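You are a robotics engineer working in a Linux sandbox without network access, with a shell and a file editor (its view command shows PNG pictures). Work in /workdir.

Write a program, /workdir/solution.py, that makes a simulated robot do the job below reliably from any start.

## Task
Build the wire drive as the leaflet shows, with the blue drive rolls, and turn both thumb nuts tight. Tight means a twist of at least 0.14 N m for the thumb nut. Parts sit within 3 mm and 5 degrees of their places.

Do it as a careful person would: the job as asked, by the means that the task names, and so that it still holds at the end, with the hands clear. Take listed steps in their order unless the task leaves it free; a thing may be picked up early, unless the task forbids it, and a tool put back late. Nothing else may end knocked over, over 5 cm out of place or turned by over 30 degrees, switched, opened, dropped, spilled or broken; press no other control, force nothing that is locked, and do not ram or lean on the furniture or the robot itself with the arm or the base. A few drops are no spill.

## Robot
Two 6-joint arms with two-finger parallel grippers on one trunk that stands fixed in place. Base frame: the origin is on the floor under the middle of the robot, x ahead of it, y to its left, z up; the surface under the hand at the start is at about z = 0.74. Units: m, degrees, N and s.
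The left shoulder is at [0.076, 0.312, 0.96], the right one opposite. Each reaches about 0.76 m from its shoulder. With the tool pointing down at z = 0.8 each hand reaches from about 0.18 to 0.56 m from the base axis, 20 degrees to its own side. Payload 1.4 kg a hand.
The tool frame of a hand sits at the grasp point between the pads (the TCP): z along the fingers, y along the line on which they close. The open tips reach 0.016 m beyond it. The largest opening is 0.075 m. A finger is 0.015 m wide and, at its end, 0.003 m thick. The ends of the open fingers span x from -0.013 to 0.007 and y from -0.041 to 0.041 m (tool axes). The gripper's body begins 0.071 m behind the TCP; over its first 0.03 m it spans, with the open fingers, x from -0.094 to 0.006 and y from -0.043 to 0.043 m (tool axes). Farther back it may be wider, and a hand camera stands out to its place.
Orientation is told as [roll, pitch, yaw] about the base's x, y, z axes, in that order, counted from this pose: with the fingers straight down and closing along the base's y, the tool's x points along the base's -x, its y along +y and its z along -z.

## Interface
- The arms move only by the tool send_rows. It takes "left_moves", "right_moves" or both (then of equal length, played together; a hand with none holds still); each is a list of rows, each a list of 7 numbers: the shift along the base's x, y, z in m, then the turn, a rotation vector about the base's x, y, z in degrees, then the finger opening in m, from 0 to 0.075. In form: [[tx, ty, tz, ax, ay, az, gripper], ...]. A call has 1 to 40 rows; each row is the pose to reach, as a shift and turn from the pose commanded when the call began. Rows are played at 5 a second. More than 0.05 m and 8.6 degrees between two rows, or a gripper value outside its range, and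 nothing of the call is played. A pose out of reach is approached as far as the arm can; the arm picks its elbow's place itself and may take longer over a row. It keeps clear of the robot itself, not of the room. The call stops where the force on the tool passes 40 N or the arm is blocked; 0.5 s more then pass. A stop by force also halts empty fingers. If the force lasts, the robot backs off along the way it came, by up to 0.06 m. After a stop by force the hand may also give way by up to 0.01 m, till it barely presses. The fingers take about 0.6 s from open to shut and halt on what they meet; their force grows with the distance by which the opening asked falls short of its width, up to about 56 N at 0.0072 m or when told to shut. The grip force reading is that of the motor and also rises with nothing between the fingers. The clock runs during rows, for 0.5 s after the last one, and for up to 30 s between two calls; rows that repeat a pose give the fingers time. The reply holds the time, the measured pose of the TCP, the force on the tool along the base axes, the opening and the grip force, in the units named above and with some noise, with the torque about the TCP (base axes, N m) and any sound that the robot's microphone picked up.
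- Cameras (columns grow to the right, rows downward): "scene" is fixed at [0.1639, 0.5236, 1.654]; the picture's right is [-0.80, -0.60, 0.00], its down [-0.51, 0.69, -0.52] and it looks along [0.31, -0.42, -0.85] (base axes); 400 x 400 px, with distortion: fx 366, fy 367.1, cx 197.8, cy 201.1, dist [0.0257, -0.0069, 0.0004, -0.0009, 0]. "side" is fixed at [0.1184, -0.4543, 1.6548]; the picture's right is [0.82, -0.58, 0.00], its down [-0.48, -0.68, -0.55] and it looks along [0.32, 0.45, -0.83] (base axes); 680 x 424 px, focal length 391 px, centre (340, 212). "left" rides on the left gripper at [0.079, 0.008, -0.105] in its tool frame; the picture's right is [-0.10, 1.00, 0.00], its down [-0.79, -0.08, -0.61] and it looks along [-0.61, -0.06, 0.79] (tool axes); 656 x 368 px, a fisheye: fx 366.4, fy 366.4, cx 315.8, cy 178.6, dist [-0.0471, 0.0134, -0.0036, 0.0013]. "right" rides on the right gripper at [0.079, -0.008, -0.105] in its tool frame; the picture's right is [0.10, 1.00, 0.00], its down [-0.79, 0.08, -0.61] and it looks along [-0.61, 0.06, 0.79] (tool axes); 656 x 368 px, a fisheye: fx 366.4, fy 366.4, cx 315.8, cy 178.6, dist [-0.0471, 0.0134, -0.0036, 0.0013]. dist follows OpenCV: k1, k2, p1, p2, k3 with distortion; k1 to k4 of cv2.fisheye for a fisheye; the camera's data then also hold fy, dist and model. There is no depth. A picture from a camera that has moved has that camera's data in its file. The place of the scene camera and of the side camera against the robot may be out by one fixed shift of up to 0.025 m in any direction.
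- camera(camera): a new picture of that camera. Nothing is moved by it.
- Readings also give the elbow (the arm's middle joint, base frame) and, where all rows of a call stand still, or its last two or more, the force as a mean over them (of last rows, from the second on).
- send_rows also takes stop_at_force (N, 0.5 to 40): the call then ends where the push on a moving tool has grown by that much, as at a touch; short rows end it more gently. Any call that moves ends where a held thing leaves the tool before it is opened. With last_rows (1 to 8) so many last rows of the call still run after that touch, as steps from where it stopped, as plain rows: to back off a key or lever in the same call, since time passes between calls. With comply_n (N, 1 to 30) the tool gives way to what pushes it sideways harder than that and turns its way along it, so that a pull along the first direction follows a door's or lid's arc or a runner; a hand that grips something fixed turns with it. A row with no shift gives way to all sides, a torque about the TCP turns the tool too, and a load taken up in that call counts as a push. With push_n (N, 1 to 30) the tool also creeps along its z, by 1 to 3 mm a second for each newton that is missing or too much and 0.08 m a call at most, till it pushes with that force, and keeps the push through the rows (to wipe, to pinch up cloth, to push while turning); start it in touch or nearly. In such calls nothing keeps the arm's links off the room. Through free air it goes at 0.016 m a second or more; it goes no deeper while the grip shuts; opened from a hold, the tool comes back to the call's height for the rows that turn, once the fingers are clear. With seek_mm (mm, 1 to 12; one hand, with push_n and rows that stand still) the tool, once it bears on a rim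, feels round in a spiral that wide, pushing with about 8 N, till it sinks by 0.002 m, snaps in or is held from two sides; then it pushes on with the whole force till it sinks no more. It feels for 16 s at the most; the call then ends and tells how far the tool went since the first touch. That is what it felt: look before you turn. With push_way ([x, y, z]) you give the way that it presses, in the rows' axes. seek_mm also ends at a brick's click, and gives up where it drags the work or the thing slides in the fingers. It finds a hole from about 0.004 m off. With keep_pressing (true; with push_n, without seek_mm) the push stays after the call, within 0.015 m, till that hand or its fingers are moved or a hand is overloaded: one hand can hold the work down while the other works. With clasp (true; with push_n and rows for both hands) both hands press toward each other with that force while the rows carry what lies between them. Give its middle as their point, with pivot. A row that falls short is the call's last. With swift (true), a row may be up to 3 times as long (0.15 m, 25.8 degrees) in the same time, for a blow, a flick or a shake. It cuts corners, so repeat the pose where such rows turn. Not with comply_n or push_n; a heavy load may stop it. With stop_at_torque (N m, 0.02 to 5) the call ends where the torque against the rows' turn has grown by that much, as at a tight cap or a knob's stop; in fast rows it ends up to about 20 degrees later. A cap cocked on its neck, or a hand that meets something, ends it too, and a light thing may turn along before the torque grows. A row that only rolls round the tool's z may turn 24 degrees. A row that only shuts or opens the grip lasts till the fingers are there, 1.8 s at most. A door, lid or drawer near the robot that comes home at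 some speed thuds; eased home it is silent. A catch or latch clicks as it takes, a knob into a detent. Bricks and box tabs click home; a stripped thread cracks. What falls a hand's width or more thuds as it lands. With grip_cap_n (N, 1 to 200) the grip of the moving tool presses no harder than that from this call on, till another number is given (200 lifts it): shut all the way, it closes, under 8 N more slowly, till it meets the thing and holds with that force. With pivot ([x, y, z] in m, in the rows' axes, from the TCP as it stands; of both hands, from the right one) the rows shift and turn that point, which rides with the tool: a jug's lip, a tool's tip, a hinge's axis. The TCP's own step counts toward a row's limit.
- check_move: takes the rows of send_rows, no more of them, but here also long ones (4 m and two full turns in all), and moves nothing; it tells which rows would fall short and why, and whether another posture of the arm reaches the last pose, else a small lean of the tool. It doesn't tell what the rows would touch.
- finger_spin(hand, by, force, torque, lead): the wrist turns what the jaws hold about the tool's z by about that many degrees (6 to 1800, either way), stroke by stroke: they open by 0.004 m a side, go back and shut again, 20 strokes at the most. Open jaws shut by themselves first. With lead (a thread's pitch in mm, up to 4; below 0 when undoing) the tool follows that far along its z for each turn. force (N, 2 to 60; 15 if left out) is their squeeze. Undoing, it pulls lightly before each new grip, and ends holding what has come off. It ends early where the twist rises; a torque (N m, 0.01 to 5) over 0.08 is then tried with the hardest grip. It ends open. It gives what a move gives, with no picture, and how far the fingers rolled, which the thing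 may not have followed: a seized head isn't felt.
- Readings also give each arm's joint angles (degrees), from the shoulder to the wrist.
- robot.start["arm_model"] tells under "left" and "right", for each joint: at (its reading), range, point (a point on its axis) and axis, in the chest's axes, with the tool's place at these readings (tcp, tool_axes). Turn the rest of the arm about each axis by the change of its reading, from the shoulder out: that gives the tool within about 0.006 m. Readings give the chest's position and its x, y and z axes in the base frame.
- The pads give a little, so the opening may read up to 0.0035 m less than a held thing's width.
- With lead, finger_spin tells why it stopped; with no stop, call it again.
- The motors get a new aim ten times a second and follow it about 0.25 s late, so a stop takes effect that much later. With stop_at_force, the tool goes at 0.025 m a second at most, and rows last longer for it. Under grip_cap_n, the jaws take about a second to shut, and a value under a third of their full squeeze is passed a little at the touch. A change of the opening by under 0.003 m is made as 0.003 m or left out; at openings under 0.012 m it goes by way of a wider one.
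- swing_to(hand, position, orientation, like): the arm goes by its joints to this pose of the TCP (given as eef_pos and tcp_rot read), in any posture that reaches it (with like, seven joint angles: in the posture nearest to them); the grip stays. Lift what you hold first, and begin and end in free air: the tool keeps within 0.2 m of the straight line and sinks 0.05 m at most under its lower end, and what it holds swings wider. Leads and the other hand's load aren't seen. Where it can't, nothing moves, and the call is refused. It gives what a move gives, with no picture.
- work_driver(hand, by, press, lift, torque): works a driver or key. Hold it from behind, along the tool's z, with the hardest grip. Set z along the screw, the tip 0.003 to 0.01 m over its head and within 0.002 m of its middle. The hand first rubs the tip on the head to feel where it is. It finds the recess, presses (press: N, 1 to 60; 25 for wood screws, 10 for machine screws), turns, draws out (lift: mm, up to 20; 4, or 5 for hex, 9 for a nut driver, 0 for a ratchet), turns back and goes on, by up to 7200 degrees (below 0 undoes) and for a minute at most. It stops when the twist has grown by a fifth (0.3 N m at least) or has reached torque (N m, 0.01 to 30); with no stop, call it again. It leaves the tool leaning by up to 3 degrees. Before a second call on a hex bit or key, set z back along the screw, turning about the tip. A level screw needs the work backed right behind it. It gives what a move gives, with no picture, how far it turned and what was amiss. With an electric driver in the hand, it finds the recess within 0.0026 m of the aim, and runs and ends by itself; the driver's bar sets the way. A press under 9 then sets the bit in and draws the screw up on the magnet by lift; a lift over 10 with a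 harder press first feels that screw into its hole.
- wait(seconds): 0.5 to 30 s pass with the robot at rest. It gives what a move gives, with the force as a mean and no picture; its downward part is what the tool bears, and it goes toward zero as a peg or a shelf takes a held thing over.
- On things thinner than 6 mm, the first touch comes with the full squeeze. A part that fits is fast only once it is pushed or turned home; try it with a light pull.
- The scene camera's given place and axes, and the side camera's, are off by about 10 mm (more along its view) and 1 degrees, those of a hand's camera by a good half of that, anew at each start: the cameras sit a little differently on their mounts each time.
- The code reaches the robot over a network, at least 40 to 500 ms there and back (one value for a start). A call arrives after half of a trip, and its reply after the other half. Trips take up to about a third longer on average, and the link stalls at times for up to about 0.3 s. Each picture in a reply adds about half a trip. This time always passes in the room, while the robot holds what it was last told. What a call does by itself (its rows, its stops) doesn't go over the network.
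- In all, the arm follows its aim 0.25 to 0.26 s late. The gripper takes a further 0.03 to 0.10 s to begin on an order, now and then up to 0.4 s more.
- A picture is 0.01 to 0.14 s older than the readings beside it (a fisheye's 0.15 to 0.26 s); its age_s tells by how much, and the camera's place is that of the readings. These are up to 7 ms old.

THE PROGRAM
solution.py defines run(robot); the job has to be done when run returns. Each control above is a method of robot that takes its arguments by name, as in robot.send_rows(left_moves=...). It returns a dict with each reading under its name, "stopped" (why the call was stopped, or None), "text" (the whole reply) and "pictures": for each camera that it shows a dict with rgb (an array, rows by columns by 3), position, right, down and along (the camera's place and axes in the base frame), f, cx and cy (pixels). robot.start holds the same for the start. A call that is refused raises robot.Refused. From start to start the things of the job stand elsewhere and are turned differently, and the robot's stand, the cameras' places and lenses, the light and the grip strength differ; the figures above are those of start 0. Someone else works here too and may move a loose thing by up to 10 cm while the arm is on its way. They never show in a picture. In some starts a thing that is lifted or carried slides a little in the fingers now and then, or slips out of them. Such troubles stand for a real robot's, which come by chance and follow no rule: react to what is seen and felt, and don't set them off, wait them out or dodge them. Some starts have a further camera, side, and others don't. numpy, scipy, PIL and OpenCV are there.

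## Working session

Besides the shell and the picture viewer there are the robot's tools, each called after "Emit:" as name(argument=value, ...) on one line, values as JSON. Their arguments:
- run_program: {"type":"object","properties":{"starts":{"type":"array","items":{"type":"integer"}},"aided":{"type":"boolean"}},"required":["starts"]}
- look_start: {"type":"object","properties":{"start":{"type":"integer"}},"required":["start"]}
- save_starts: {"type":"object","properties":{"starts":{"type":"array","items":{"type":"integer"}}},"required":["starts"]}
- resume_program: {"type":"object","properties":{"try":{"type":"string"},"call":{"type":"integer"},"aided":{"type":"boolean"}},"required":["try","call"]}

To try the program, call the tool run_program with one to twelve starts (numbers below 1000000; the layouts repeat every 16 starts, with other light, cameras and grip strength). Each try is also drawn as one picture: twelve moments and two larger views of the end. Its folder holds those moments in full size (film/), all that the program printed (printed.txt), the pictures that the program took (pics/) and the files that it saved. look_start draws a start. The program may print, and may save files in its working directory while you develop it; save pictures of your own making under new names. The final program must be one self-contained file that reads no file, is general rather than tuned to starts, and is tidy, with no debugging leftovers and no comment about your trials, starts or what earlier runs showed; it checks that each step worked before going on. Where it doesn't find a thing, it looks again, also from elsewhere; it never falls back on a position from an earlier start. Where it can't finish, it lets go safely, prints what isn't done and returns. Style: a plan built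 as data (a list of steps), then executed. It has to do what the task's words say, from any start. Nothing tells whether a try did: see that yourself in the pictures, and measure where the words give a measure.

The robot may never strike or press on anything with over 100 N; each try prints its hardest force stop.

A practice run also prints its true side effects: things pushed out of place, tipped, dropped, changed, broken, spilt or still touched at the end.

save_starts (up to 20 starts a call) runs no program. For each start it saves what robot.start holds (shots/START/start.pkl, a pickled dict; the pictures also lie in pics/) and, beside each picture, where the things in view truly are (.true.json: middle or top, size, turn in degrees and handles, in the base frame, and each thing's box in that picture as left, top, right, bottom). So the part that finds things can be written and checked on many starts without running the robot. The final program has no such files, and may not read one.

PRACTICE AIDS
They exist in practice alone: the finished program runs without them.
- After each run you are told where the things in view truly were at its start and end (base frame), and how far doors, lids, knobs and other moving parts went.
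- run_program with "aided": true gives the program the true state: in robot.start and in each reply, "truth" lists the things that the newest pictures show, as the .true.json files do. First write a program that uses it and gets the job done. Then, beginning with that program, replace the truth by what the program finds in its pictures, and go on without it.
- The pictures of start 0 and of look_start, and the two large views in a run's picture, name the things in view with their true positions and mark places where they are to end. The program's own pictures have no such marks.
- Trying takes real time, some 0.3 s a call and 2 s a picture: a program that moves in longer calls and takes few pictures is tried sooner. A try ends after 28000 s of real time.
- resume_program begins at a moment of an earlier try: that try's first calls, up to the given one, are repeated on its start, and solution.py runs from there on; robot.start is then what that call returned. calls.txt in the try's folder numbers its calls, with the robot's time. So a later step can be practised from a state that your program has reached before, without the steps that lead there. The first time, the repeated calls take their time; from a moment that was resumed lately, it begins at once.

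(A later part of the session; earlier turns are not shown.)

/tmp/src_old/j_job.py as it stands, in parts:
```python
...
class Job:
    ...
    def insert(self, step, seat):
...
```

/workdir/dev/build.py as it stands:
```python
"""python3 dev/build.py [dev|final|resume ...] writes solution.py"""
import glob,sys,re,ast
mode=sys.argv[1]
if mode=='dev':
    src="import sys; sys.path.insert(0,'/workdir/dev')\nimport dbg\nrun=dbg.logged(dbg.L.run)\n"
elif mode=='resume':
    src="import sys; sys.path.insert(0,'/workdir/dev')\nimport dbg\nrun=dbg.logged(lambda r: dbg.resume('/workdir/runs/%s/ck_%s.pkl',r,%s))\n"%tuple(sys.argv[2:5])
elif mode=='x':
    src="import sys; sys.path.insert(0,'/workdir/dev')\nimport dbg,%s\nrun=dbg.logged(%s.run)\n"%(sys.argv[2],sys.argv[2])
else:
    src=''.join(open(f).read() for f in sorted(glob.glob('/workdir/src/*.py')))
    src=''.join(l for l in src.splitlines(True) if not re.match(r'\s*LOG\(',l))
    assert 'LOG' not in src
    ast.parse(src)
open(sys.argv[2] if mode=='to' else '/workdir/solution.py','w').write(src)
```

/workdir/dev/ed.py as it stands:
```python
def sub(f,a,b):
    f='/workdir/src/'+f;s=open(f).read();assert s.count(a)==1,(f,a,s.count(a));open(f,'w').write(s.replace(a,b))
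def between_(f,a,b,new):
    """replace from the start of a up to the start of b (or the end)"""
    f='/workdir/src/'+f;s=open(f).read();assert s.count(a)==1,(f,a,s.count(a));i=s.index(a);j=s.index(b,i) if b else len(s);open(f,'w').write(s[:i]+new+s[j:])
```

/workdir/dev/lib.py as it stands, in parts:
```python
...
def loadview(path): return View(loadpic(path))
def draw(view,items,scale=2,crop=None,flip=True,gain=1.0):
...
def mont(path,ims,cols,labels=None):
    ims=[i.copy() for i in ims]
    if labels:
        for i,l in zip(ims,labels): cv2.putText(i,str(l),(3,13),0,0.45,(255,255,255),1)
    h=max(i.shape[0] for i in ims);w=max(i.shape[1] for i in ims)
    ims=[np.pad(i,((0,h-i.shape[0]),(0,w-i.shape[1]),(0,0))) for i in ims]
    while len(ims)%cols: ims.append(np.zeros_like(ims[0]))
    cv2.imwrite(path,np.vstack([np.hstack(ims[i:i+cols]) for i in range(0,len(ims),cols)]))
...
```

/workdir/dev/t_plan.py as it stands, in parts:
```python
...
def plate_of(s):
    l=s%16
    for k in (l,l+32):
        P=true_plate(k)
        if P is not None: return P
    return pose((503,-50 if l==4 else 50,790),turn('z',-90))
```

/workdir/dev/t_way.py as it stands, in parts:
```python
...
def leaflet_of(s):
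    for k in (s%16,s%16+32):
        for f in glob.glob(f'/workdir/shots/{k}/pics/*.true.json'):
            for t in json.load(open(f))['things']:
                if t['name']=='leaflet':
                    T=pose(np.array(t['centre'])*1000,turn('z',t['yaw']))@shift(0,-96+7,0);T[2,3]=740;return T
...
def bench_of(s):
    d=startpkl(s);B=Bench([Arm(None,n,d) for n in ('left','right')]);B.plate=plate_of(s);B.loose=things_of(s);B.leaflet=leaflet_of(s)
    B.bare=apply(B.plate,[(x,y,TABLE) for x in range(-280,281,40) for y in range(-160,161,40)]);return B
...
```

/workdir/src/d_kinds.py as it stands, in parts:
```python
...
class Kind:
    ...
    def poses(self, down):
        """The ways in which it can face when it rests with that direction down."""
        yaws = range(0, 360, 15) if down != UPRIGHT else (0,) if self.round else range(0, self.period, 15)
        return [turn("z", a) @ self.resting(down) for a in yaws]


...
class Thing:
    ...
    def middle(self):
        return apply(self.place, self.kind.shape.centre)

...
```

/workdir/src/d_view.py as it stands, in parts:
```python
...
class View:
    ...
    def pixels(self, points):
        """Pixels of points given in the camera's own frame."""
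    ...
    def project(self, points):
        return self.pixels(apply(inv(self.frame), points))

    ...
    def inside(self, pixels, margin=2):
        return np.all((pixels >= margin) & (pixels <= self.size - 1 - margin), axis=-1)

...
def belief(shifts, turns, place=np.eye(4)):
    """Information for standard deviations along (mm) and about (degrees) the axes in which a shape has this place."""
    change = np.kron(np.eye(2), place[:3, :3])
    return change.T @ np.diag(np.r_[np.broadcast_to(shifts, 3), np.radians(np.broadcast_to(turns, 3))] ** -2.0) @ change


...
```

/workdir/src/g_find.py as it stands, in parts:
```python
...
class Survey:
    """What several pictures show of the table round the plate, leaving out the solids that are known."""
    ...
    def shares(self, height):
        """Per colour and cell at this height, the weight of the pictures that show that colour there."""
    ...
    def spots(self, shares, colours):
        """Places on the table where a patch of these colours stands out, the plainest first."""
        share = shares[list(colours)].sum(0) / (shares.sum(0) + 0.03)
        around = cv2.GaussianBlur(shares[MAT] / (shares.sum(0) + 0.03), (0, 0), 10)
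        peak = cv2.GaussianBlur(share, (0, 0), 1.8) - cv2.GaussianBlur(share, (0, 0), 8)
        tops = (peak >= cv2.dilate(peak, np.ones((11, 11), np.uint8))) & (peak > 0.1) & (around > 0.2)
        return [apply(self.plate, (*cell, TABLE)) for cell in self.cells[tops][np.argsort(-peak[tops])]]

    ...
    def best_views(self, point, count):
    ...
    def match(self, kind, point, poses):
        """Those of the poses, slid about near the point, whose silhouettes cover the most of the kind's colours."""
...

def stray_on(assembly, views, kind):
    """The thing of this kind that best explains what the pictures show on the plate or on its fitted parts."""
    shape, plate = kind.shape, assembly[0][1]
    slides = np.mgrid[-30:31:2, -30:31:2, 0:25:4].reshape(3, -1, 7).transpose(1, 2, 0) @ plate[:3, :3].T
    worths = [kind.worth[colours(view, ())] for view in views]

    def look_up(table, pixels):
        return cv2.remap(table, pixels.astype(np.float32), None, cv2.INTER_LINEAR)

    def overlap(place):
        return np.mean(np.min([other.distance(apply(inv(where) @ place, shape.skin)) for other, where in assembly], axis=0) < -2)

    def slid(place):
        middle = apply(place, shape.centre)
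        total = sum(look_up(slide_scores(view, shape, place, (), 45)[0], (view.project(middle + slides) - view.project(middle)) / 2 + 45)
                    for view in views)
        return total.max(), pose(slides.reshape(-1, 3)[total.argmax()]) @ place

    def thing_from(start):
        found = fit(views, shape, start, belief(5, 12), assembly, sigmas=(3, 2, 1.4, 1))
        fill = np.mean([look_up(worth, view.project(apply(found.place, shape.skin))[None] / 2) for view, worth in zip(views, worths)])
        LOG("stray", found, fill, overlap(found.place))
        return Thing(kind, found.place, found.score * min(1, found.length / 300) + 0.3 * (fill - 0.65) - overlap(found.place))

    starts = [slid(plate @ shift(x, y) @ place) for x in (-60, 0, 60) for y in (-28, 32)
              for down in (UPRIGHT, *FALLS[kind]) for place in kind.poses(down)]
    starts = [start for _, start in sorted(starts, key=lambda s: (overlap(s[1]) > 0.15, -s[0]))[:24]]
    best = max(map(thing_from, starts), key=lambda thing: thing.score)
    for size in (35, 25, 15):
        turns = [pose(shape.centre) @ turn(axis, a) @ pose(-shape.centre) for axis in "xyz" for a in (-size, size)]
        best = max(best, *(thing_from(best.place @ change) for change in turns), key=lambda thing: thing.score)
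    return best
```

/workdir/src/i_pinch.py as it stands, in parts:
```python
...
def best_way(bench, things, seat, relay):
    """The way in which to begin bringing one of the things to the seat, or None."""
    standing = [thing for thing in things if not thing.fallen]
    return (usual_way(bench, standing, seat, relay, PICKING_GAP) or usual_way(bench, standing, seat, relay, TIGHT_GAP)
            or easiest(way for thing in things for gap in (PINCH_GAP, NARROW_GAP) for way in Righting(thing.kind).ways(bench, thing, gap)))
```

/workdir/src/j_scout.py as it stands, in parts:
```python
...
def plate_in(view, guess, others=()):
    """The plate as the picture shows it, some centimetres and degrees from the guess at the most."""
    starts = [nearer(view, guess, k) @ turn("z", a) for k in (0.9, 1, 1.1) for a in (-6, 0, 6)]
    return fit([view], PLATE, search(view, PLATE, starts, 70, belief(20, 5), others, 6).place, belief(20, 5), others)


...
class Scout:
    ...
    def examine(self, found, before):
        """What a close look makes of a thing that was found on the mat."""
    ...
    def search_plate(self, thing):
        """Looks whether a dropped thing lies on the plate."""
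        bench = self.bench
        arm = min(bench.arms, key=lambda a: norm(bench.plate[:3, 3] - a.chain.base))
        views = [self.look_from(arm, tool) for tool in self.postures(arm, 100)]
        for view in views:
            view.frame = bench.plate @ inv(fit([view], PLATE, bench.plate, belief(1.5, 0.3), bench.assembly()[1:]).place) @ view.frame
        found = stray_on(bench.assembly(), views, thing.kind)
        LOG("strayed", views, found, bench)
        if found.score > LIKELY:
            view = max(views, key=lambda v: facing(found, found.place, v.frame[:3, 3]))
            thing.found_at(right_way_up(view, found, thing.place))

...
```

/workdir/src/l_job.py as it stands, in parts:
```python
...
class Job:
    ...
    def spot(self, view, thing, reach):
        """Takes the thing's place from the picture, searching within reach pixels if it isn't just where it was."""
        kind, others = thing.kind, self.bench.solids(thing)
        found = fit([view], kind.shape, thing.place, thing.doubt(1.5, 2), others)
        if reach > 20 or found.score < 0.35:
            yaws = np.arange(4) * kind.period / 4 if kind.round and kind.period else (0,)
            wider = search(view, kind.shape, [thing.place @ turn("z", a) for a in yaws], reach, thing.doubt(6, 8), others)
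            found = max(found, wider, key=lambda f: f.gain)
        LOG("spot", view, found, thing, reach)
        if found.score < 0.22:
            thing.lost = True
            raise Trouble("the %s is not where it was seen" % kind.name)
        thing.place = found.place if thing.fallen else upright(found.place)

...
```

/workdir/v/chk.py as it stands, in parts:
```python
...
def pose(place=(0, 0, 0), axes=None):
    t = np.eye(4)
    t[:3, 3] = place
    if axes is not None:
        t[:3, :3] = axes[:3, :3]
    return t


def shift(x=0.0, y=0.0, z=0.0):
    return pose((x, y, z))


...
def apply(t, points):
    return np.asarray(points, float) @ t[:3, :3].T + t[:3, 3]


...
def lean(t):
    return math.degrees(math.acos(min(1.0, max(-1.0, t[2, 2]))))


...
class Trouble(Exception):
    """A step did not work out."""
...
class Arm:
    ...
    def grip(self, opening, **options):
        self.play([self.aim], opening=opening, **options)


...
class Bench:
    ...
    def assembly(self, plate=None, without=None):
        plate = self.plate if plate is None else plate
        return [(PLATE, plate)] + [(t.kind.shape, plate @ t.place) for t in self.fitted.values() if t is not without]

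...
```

```bash
cd /workdir; for s in 272 273 274 275 276 277 278 279 280 281 282 283; do echo "== $s"; grep -E "FAULT|PINCH|STRAY|examine|^fit|^start|Stopped|Not done|cap |!!" runs/056_start$s/out.txt | grep -v ": fault" | sed -E 's/\[[0-9]+ [0-9]+s\] //; s/dir \[[^]]*\] across [^ ]* along [^ ]* down \[[^]]*\] > \[[^]]*\]//; s/  +/ /g' | cut -c1-130 | head -22; done
```

```text
== 272
FAULT over_mat left thumb nut [343.12 31.94 806.14] lean 49
examine thumb nut 0.73 [346.45 35.81 739.34] 0.01
cap [ 0.27 -0.87 0.78]
FAULT over_mat right thumb nut [ 386.2 -165.12 823.45] lean 51
examine thumb nut 0.68 [ 409.29 -195.89 739.74] 0.33
cap [ 0.07 -0.05 -1.38]
WAY right thumb nut [ 409. -196.] right 12.05 PINCH [0. 0. 8.] 26 gap 11 RELAY [265. 24.] lean 180>110
examine thumb nut 0.77 [263.99 20.13 752.84] 90.49
cap [ 0.35 0.15 -0.89]
WAY right thumb nut [264. 20.] right 4.47 PINCH [0. 0. 8.] 26 gap 11 RELAY [343. 29.] lean 90>22
examine thumb nut 0.73 [341.46 31.51 739.27] 0.01
cap [ 0.28 -0.88 0.79]
== 273
FAULT over_mat left tensioner [ 384.93 -128.27 831.17] lean 52
FAULT over_mat right tensioner [ 384.23 -128.45 819.88] lean 48
== 274
FAULT over_mat left thumb nut [384.97 -94.58 832.19] lean 56
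examine thumb nut 0.63 [362.08 -86.17 752.1 ] 89.79
cap [ 0.23 0.09 -0.89]
WAY right thumb nut [362. -86.] right 4.35 PINCH [0. 0. 8.] 26 gap 11 RELAY [381. -94.] lean 90>22
examine thumb nut 0.72 [376.37 -92.5 739.68] 0.31
cap [ 0.27 -0.75 0.7 ]
FAULT over_mat right thumb nut [383.68 -91.61 817.42] lean 38
cap [ 0.01 -0. -0.01]
WAY right thumb nut [436. -83.] right 12.43 PINCH [0. 0. 8.] 26 gap 11 RELAY [302. -21.] lean 180>106
start right thumb nut: something has been moved
examine thumb nut 0.68 [354.98 -29.95 739.23] 0.00
cap [ 0.01 -0.05 -0.89]
WAY right thumb nut [355. -30.] right 12.12 PINCH [0. 0. 8.] 26 gap 11 RELAY [303. 19.] lean 180>104
start right thumb nut: the thumb nut is not where it was seen
examine thumb nut 0.72 [352.05 -29.11 739.55] 0.30
cap [ 0.06 -0.02 -1.11]
WAY right thumb nut [352. -29.] left 12.43 PINCH [0. 0. 8.] 26 gap 11 RELAY [308. 30.] lean 180>109
examine thumb nut 0.65 [316.53 29.21 752.79] 90.51
cap [ 0.11 -0.95 0.81]
WAY right thumb nut [317. 29.] right 5.31 PINCH [0. 0. 8.] 26 gap 11 RELAY [308. -55.] lean 91>40
examine thumb nut 0.72 [309.45 -54.91 739.81] 0.34
cap [ 0.33 -0.98 0.57]
== 275
FAULT over_mat left tensioner [348.5 28.52 826.2 ] lean 48
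examine tensioner 0.46 [326.3 61.64 749.36] 90.23
WAY right tensioner [326. 62.] left 10.10 PINCH [ 0. 52. 12.] 23.1 gap 11 RELAY [396. 397.] lean 90>155
FAULT over_mat right tensioner [303.53 308.27 820.48] lean 65
examine tensioner 0.42 [278.49 310.3 748.28] 89.51
WAY right tensioner [278. 310.] left 9.85 PINCH [ 0. 52. 12.] 23.1 gap 11 RELAY [402. 408.] lean 90>155
== 276
FAULT over_mat left thumb nut [ 349.03 -190.23 829.87] lean 35
examine thumb nut 0.62 [ 303.06 -223.86 741. ] 0.40
cap [ 0.04 0.02 -1.36]
WAY right thumb nut [ 303. -224.] right 11.85 PINCH [0. 0. 8.] 26 gap 11 RELAY [266. 2.] lean 180>108
examine thumb nut 0.69 [260.53 -3.52 754.39] 89.22
cap [ 0.13 -1.02 0.95]
WAY right thumb nut [261. -4.] right 4.26 PINCH [0. 0. 8.] 26 gap 11 RELAY [ 384. -111.] lean 89>22
start right thumb nut: the thumb nut is not where it was seen
examine thumb nut 0.69 [260.19 -2.58 754.3 ] 89.25
cap [ 0.12 -1.02 0.89]
WAY right thumb nut [260. -3.] left 4.39 PINCH [0. 0. 8.] 26 gap 11 RELAY [307. 129.] lean 89>13
examine thumb nut 0.67 [311.38 128.82 738.05] 0.62
cap [ 0.3 -0.93 0.77]
FAULT over_mat right thumb nut [346.88 -29.33 818.04] lean 39
examine thumb nut 0.65 [363.43 18.07 740.3 ] 0.01
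cap [-0.02 0.05 -1.04]
WAY right thumb nut [363. 18.] right 12.27 PINCH [0. 0. 8.] 26 gap 11 RELAY [267. 2.] lean 180>104
start right thumb nut: the thumb nut is not where it was seen
examine thumb nut 0.72 [366.26 17.55 741.41] 0.29
cap [ 0.01 0.07 -0.96]
WAY right thumb nut [366. 18.] left 12.33 PINCH [0. 0. 8.] 26 gap 11 RELAY [267. -23.] lean 180>109
examine thumb nut 0.73 [269.08 -17.45 754.13] 90.55
== 277
FAULT over_mat left pressure arm [385.13 312.85 811.14] lean 39
fit left pressure arm: something has been moved
FAULT over_mat right pressure arm [348.51 30.25 811.86] lean 51
== 278
FAULT over_plate left blue roll [473.74 54.55 842.44] lean 0
STRAY blue drive roll 0.74 [464.99 53.52 803.6 ] down [ 0.33 -0.13 -0.94]
WAY left blue roll [467. 54.] left 3.44 PINCH [0. 0. 7.] 40 gap 11 RELAY [305. 30.] lean 21>0
FAULT over_plate right blue roll [520. 46.46 855.95] lean 1
STRAY blue drive roll 0.72 [519.07 46.55 797.05] down [-0. 0. -1.]
fit right blue roll: the blue drive roll needs another grip
WAY right blue roll [521. 48.] left 7.50 PINCH [0. 0. 7.] 40 gap 11 RELAY [346. -10.] lean 0>0
== 279
start left thumb nut: something has been moved
FAULT over_mat left thumb nut [ 546.81 -250.44 813.63] lean 40
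examine thumb nut 0.65 [ 528.67 -203.98 740.32] 0.00
cap [ 0.12 -0.02 -1.35]
WAY right thumb nut [ 529. -204.] right 12.54 PINCH [0. 0. 8.] 26 gap 11 RELAY [304. -19.] lean 180>108
examine thumb nut 0.63 [297.94 -22.44 754.14] 89.14
cap [ 0.12 -0.96 0.88]
WAY right thumb nut [298. -22.] right 4.33 PINCH [0. 0. 8.] 26 gap 11 RELAY [304. -15.] lean 89>22
examine thumb nut 0.72 [299.8 -12.41 741.15] 0.33
cap [ 0.27 -0.71 0.62]
FAULT over_mat right thumb nut [345.44 -54.64 821.79] lean 34
examine thumb nut 0.70 [314.9 -65.87 739.93] 0.30
cap [ 0.15 -0.05 -2.01]
WAY right thumb nut [315. -66.] right 11.96 PINCH [0. 0. 8.] 26 gap 11 RELAY [304. -60.] lean 180>96
start right thumb nut: the thumb nut is not where it was seen
examine thumb nut 0.69 [312.42 -68.36 740.67] 0.00
cap [ 0.04 -0.02 -1.69]
WAY right thumb nut [312. -68.] right 11.98 PINCH [0. 0. 8.] 26 gap 11 RELAY [305. -60.] lean 180>108
examine thumb nut 0.71 [303.93 -64.44 753.03] 90.05
cap [ 0.13 -0.85 0.83]
WAY right thumb nut [304. -64.] right 4.36 PINCH [0. 0. 8.] 26 gap 11 RELAY [ 463. -133.] lean 90>22
examine thumb nut 0.73 [ 460.95 -133.38 739.13] 0.31
== 280
FAULT over_plate left tensioner [ 414.53 -332.88 848.32] lean 0
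 !! 89 send_rows None ['heard: thud']
STRAY tensioner 0.16 [ 410.31 -374.96 801.04] down [ 1. -0.02 -0.01]
examine tensioner 0.32 [ 656. -351.82 742.52] 0.44
WAY right tensioner [ 656. -352.] right 9.59 PINCH [ 0. 52. 12.] 23.1 gap 11 RELAY [514. -40.] lean 0>0
fit right tensioner: the tensioner is not where it was seen
examine tensioner 0.23 [ 648.55 -369.68 741.43] 0.39
STRAY tensioner 0.09 [ 429.91 -275.1 801.45] down [-0.27 -0. -0.96]
examine tensioner 0.29 [ 655.5 -353.85 741.35] 0.27
fit right tensioner: no tensioner was found
examine tensioner 0.23 [ 655.52 -354.4 740.47] 0.34
WAY right tensioner [ 657. -353.] right 16.32 PINCH [ 0. 52. 12.] 23.1 gap 11 RELAY [514. -40.] lean 0>0
fit right tensioner: the tensioner is not where it was seen
WAY right tensioner [ 657. -353.] right 16.82 PINCH [ 0. 52. 12.] 23.1 gap 11 RELAY [514. -40.] lean 0>0
fit right tensioner: the tensioner is not where it was seen
examine tensioner 0.26 [ 649.02 -369.39 741.61] 0.61
STRAY tensioner 0.08 [ 429.55 -273.37 801.89] down [ 0. 0.01 -1. ]
examine tensioner 0.31 [ 656.34 -349.83 740.22] 0.03
WAY right tensioner [ 656. -350.] right 15.20 PINCH [ 0. 52. 12.] 23.1 gap 11 RELAY [514. -40.] lean 0>0
fit right tensioner: the tensioner is not where it was seen
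Stopped: gave up after 5 tries
Not done: fit right tensioner
== 281
FAULT over_plate left thumb nut [505.75 75.02 858.7 ] lean 1
STRAY thumb nut 0.71 [503.67 73.77 798.21] down [ 0.01 0. -1. ]
cap [ 0.3 -0.93 0.57]
start left thumb nut: the thumb nut is not where it was seen
STRAY thumb nut 0.69 [498.21 35.84 798.24] down [ 0.01 0. -1. ]
cap [ 0.26 -0.77 0.73]
FAULT over_plate right thumb nut [485.65 46.57 838.37] lean 0
STRAY thumb nut 0.10 [509.62 115.52 807.53] down [0. 1. 0.09]
start right thumb nut: no thumb nut was found
STRAY thumb nut 0.15 [499.73 75.81 822.52] down [ 0.86 0.49 -0.11]
examine thumb nut 0.12 [545.95 -38.61 754.51] 90.02
cap [ 0.08 -0.65 0.55]
start right thumb nut: no thumb nut was found
STRAY thumb nut 0.16 [505.01 88.09 811.83] down [ 0.57 0.82 -0.08]
start right thumb nut: no thumb nut was found
start right thumb nut: no thumb nut was found
Stopped: gave up after 5 tries
Not done: start right thumb nut
== 282
FAULT over_mat middle guide [383.94 26.86 824.59] lean 64
examine middle guide 0.44 [424.4 32.51 738.73] 0.38
WAY middle guide [425. 33.] left 10.09 PINCH [ 0. 0. 17.] 13.8 gap 11 RELAY [317. 38.] lean 180>99
 !! 130 send_rows stopped in row 31 (left hand): the held thing left the tool; the commanded pose is now the measured one []
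fit middle guide: the left arm stopped short: stopped in row 31 (left hand): the held thing left the tool; the commanded pose is n
examine middle guide 0.61 [331.73 43.95 739. ] 0.15
FAULT over_mat inlet guide [344.01 107.55 810.79] lean 41
examine inlet guide 0.62 [348.19 110.38 746.91] 90.48
WAY inlet guide [348. 110.] left 10.03 PINCH [ 0. 0. 17.] 33.7 gap 11 RELAY [289. -61.] lean 90>87
examine inlet guide 0.63 [289.47 -57.92 761.16] 89.67
WAY inlet guide [289. -58.] right 2.11 PINCH [ 0. 0. 17.] 15.5 gap 11 RELAY [379. -95.] lean 90>16
== 283
FAULT over_mat left pressure arm [626.8 388.06 807.59] lean 34
FAULT over_mat right pressure arm [587.5 268.58 821.63] lean 64
```

```bash
cd /workdir; grep -B4 "is not where" runs/056_start27[469]/out.txt runs/056_start281/out.txt | grep -E "spot|not where" | cut -c10-130; grep -E "examine|found|spot" runs/056_start280/out.txt | sed -n 18,40p | cut -c1-110; python3 - <<'E'
import cv2,glob,numpy as np,re
fs=[]
for r in ('274','276','279','281'):
    L=open('runs/056_start%s/out.txt'%r).read().split('\n')
    for i,l in enumerate(L):
        if 'is not where' in l:
            n=int(re.match(r'\[(\d+)',L[i-1]).group(1));fs.append('runs/056_start%s/s%03d_spot.jpg'%(r,n))
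fs=fs[:6]+sorted(glob.glob('runs/056_start280/s*examine.jpg'))[:2]+sorted(glob.glob('runs/056_start281/s*examine.jpg'))[:1]
ims=[cv2.resize(cv2.imread(f),(656,368)) for f in fs]
ims+=[0*ims[0]]*(-len(ims)%3)
cv2.imwrite('v/a.png',np.vstack([np.hstack(ims[i:i+3]) for i in range(0,len(ims),3)]));print(fs)
E
```

```text
start274/out.txt-[213 545s] spot thumb nut 30 0.21 [ 1.06  0.49 -0.18  0.01  0.17  0.  ]
start274/out.txt:start right thumb nut: the thumb nut is not where it was seen
start276/out.txt-[163 362s] spot thumb nut 16 0.26 [ 0.85 -1.27 -0.46 -0.17  0.86 -0.3 ]
start276/out.txt-[165 366s] spot thumb nut 16 0.21 [ 0.22  0.02 -0.11  0.24 -0.25  0.  ]
start276/out.txt:start right thumb nut: the thumb nut is not where it was seen
start276/out.txt-[242 556s] spot thumb nut 30 0.29 [-1.42 -0.83 -0.26  0.64 -0.25  0.04]
start276/out.txt-[244 562s] spot thumb nut 16 0.16 [-1.78 -1.47 -1.14 -0.22 -0.53  0.05]
start276/out.txt:start right thumb nut: the thumb nut is not where it was seen
start279/out.txt-[231 574s] spot thumb nut 30 0.30 [-2.03  1.21 -0.6  -0.54 -0.65  0.01]
start279/out.txt-[233 580s] spot thumb nut 16 0.18 [ 1.26  0.09 -0.4  -0.24  0.6  -0.04]
start279/out.txt:start right thumb nut: the thumb nut is not where it was seen
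start281/out.txt-[123 258s] spot thumb nut 30 0.11 [-0.09 13.06 -2.18  3.15 -0.55 -2.68]
start281/out.txt:start left thumb nut: the thumb nut is not where it was seen
[84 181s] spot tensioner 16 0.56 [ 0.06 -0.04  0.13  0.07  0.01 -0.15]
[98 202s] found tensioner 0.15 [ 576.42 -385.45  739.08] -29.24 0.54
[118 236s] found tensioner 0.25 [ 659.56 -338.94  737.22] 87.60 0.45
[122 263s] examine tensioner 0.32 [ 656.   -351.82  742.52] 0.44
[126 282s] spot tensioner 30 0.59 [ 0.41 -1.87  1.06 -0.23 -0.08  0.25]
[128 287s] spot tensioner 16 0.54 [-0.5  -0.18  0.4   0.09  0.    0.01]
[148 357s] spot tensioner 30 0.18 [ 5.56 -2.56 -0.56 -0.11 -0.58  1.94]
[156 369s] found tensioner 0.23 [ 656.83 -352.24  739.75] 75.18 0.02
[160 377s] examine tensioner 0.23 [ 648.55 -369.68  741.43] 0.39
[180 412s] found tensioner 0.22 [ 657.32 -354.11  746.83] 91.27 90.05
[184 449s] examine tensioner 0.29 [ 655.5  -353.85  741.35] 0.27
[206 492s] found tensioner 0.10 [ 568.99 -384.56  748.  ] -18.58 89.69
[236 547s] found tensioner 0.10 [ 568.99 -384.56  748.  ] -18.58 89.69
fit right tensioner: no tensioner was found
[244 563s] found tensioner 0.23 [ 656.75 -353.13  738.84] 74.90 0.25
[248 571s] examine tensioner 0.23 [ 655.52 -354.4   740.47] 0.34
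[252 588s] spot tensioner 30 0.21 [-8.21 -8.54 18.26 -4.85  0.89 -3.59]
[260 599s] found tensioner 0.33 [ 656.88 -352.77  739.6 ] 74.94 0.01
[264 613s] spot tensioner 30 0.21 [-8.79 -8.18 17.45 -4.53  0.89 -3.92]
[272 625s] found tensioner 0.23 [ 656.74 -352.76  739.65] 75.38 0.01
[276 633s] examine tensioner 0.26 [ 649.02 -369.39  741.61] 0.61
[296 667s] found tensioner 0.18 [ 659.85 -339.26  737.05] 87.53 0.44
[300 704s] examine tensioner 0.31 [ 656.34 -349.83  740.22] 0.03
['runs/056_start274/s213_spot.jpg', 'runs/056_start276/s165_spot.jpg', 'runs/056_start276/s244_spot.jpg', 'runs/056_start279/s233_spot.jpg', 'runs/056_start281/s123_spot.jpg', 'runs/056_start280/s122_examine.jpg', 'runs/056_start280/s160_examine.jpg', 'runs/056_start281/s321_examine.jpg']
```

View /workdir/v/a.png

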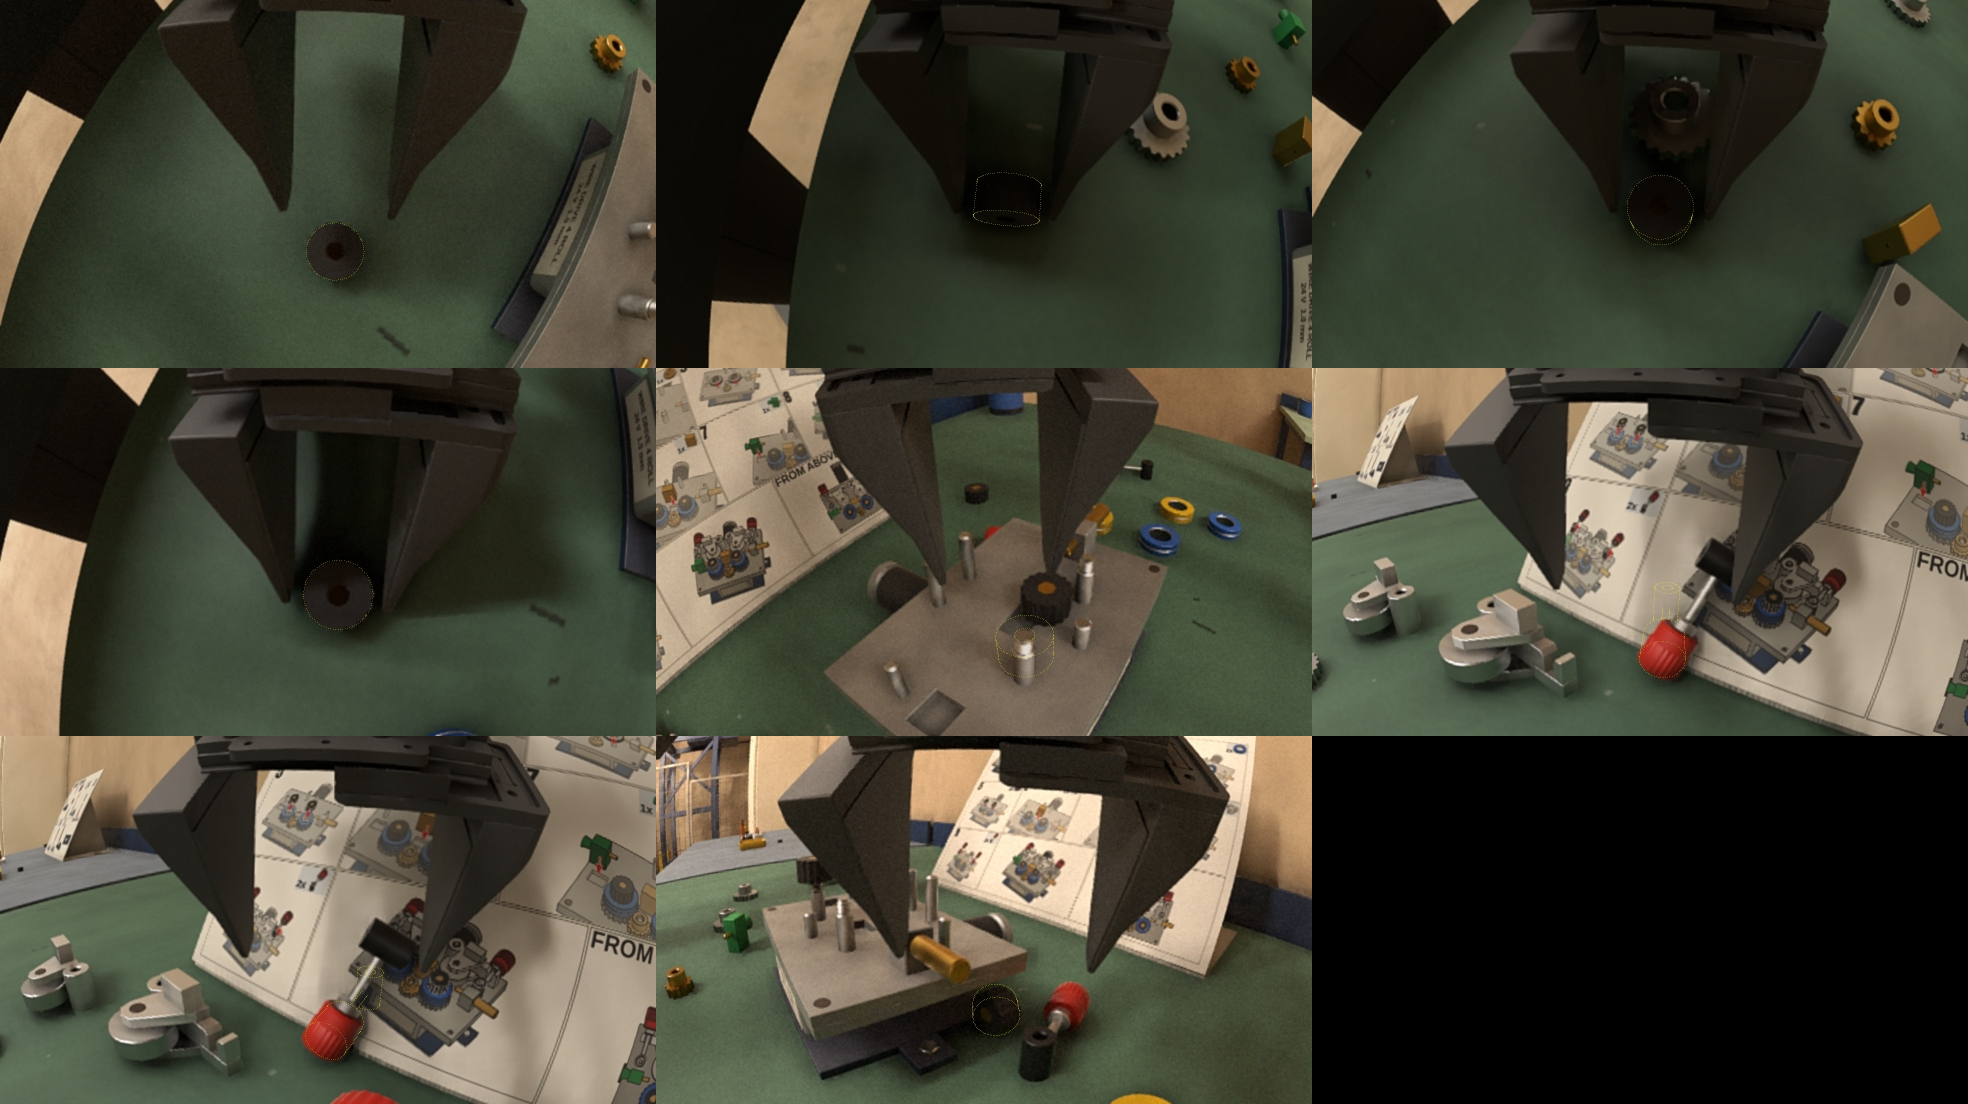

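```bash
cd /workdir; cat > /tmp/e3.py <<'E'
import sys;sys.path.insert(0,'/workdir/dev')
from ed import *
sub('l_job.py','''        if found.score < 0.22:
            thing.lost = True
            raise Trouble("the %s is not where''','''        if found.score < (0.14 if thing.fallen else 0.22):
            thing.lost = True
            raise Trouble("the %s is not where''')
sub('g_find.py','''def stray_on(assembly, views, kind):
    """The thing of this kind that best explains what the pictures show on the plate or on its fitted parts."""
    shape, plate = kind.shape, assembly[0][1]
    slides = np.mgrid[-30:31:2, -30:31:2, 0:25:4].reshape(3, -1, 7).transpose(1, 2, 0) @ plate[:3, :3].T''','''def stray_near(anchors, solids, views, kind):
    """The thing of this kind that best explains what the pictures show near the anchors. It may lean on the solids in any way."""
    shape = kind.shape
    slides = np.mgrid[-30:31:2, -30:31:2, 0:25:4].reshape(3, -1, 7).transpose(1, 2, 0) @ anchors[0][:3, :3].T''')
sub('g_find.py','for other, where in assembly], axis=0)','for other, where in solids], axis=0)')
sub('g_find.py','belief(5, 12), assembly, sigmas','belief(5, 12), solids, sigmas')
sub('g_find.py','''    starts = [slid(plate @ shift(x, y) @ place) for x in (-60, 0, 60) for y in (-28, 32)
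              for down in (UPRIGHT, *FALLS[kind]) for place in kind.poses(down)]''','''    starts = [slid(anchor @ place) for anchor in anchors for down in (UPRIGHT, *FALLS[kind]) for place in kind.poses(down)]''')
sub('j_scout.py','''stray_on(bench.assembly(), views, thing.kind)''','''stray_near([bench.plate @ shift(x, y) for x in (-60, 0, 60) for y in (-28, 32)], bench.assembly(), views, thing.kind)''')
E
python3 /tmp/e3.py; python3 dev/build.py dev; cd dev; grep -n "def slide_scores" -A22 ../src/d_view.py; grep STOCK ../runs/056_start280/out.txt; cat > t_x6.py <<'E'
from t_fallen import *
ims=[];ls=[]
run='056_start280';P=plate_of(8);leaf=leaflet_of(8);xy=(640,-352)
for lo,hi in ((112,175),(196,260)):
    vs=[]
    for g in sorted(glob.glob(f'/workdir/runs/{run}/pics/*t.json')):
        n=int(os.path.basename(g)[:3])
        if not lo<=n<=hi: continue
        v=loadview(g[:-5]);q=apply(inv(v.frame),(*xy,750))
        if not(q[2]>0 and v.inside(v.pixels(q),25)): continue
        if v.inside(v.project(P[:3,3]),-30):
            r=plate_in(v,P)
            if r.score>0.3 and r.length>200: v.frame=P@inv(r.place)@v.frame;vs.append(v)
    sol=[(PLATE,P),(LEAFLET,leaf)];S=Survey(vs,P,sol);sp=S.spots(S.shares(8),(RED,));p=min(sp,key=lambda p:norm(p[:2]-xy));print(len(vs),p)
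    use=[vs[k] for k in S.best_views(p,4)];t0=time.time()
    t=stray_near([pose(p)],sol,use,TENSIONER);print(len(use),'%.2f'%t.score,t.middle.round(),(-t.place[2,:3]).round(2),'%.0fs'%(time.time()-t0))
    for v in use: ims.append(draw(v,[(t.kind.shape,t.place)],2,(110,130)));ls.append(run)
B=bench_of(8);B.loose=[x for x in B.loose if x.kind is not TENSIONER]+[t];w=best_way(B,[t],B.plate,True);print(w and (w.cost,w.arm.side,w.grip.frame[:3,3],lean(w.end)))
mont('/workdir/v/a.png',ims,8,ls)
E
timeout 280 python3 t_x6.py
```

```text
163:def slide_scores(view, shape, place, others, r):
164-    """How well the edges match when the shape's picture slides by up to r double pixels; and the middle of that picture."""
165-    _, pixels, normals, scale = outline(view, shape, place, others)
166-    total = np.zeros((2 * r + 1, 2 * r + 1), np.float32)
167-    if len(pixels) < 8:
168-        return total, None
169-    pick = slice(None, None, max(1, len(pixels) // 300))
170-    pixels, normals, scale = pixels[pick], normals[pick], np.minimum(scale[pick] * shape.step, 5.0)
171-    maps = np.pad(view.maps, ((0, 0), (r, r + 1), (r, r + 1)))
172-    way = np.round(np.arctan2(normals[:, 1], normals[:, 0]) * 8 / math.pi).astype(int) % 8
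173-    for k, (u, v), weight in zip(way, np.round((pixels - 0.5) / 2).astype(int), scale / scale.sum()):
174-        total += maps[k, v:v + 2 * r + 1, u:u + 2 * r + 1] * np.float32(weight)
175-    return total, pixels.mean(0)
176-
177-
178-def best_slides(view, shape, place, others, reach, count=3):
179-    """The slides of the shape's picture, within reach pixels, at which its edges match best."""
180-    r = int(reach / 2) + 1
181-    total, middle = slide_scores(view, shape, place, others, r)
182-    if middle is None:
183-        return []
184-    rows, columns = np.nonzero(total >= cv2.dilate(total, np.ones((5, 5), np.uint8)))
185-    order = np.argsort(-total[rows, columns])[:count]
[75 134s] STOCK 18 views; plate [ 391.16 -322.47  789.95] -135.05 leaflet [ 570.2  -388.37  739.9 ] -137.75 bare 130 lost [] res [0.96 0.47 0.48 0.12 0.17 0.1 ]
13 [ 600.99 -336.86  740.  ]
4 0.20 [ 604. -359.  767.] [ 0.72 -0.17 -0.68] 7s
8 [ 603.81 -334.03  740.  ]
3 0.26 [ 599. -360.  772.] [ 0.67 -0.25 -0.7 ] 6s
(np.float64(20.474142291597843), 'right', array([ 0., 52., 12.]), 26.43507771982034)
```

View /workdir/v/a.png

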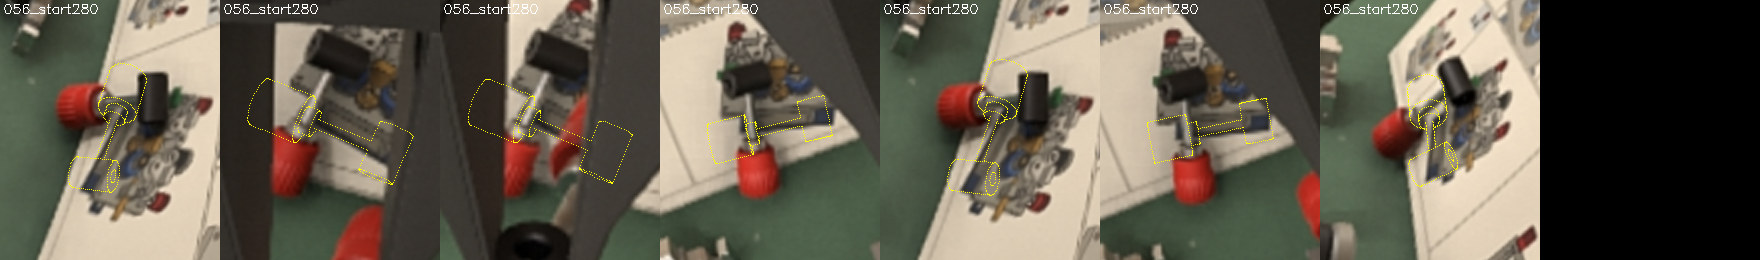

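```bash
cd /workdir; cat > /tmp/e4.py <<'E'
import sys;sys.path.insert(0,'/workdir/dev')
from ed import *
sub('g_find.py','def stray_near(anchors, solids, views, kind):','def stray_near(anchors, downs, solids, views, kind):')
sub('g_find.py','for down in (UPRIGHT, *FALLS[kind]) for place in kind.poses(down)]\n    starts = [start','for down in downs for place in kind.poses(down)]\n    starts = [start')
sub('j_scout.py','''        found = stray_near([bench.plate @ shift(x, y) for x in (-60, 0, 60) for y in (-28, 32)], bench.assembly(), views, thing.kind)''','''        anchors = [bench.plate @ shift(x, y) for x in (-60, 0, 60) for y in (-28, 32)]
        found = stray_near(anchors, (UPRIGHT, *FALLS[thing.kind]), bench.assembly(), views, thing.kind)''')
E
python3 /tmp/e4.py; python3 dev/build.py dev; cd dev; sed -i 's/stray_near(\[pose(p)\],sol/stray_near([pose(p)],list(map(tuple,directions(40))),sol/' t_x6.py; timeout 280 python3 t_x6.py
```

```text
13 [ 600.99 -336.86  740.  ]
4 0.46 [ 606. -350.  778.] [ 0.26  0.85 -0.46] 31s
8 [ 603.81 -334.03  740.  ]
3 0.54 [ 606. -350.  778.] [ 0.25  0.85 -0.46] 25s
(np.float64(8.156559655929094), 'right', array([ 0.,  0., 19.]), 0.0)
```

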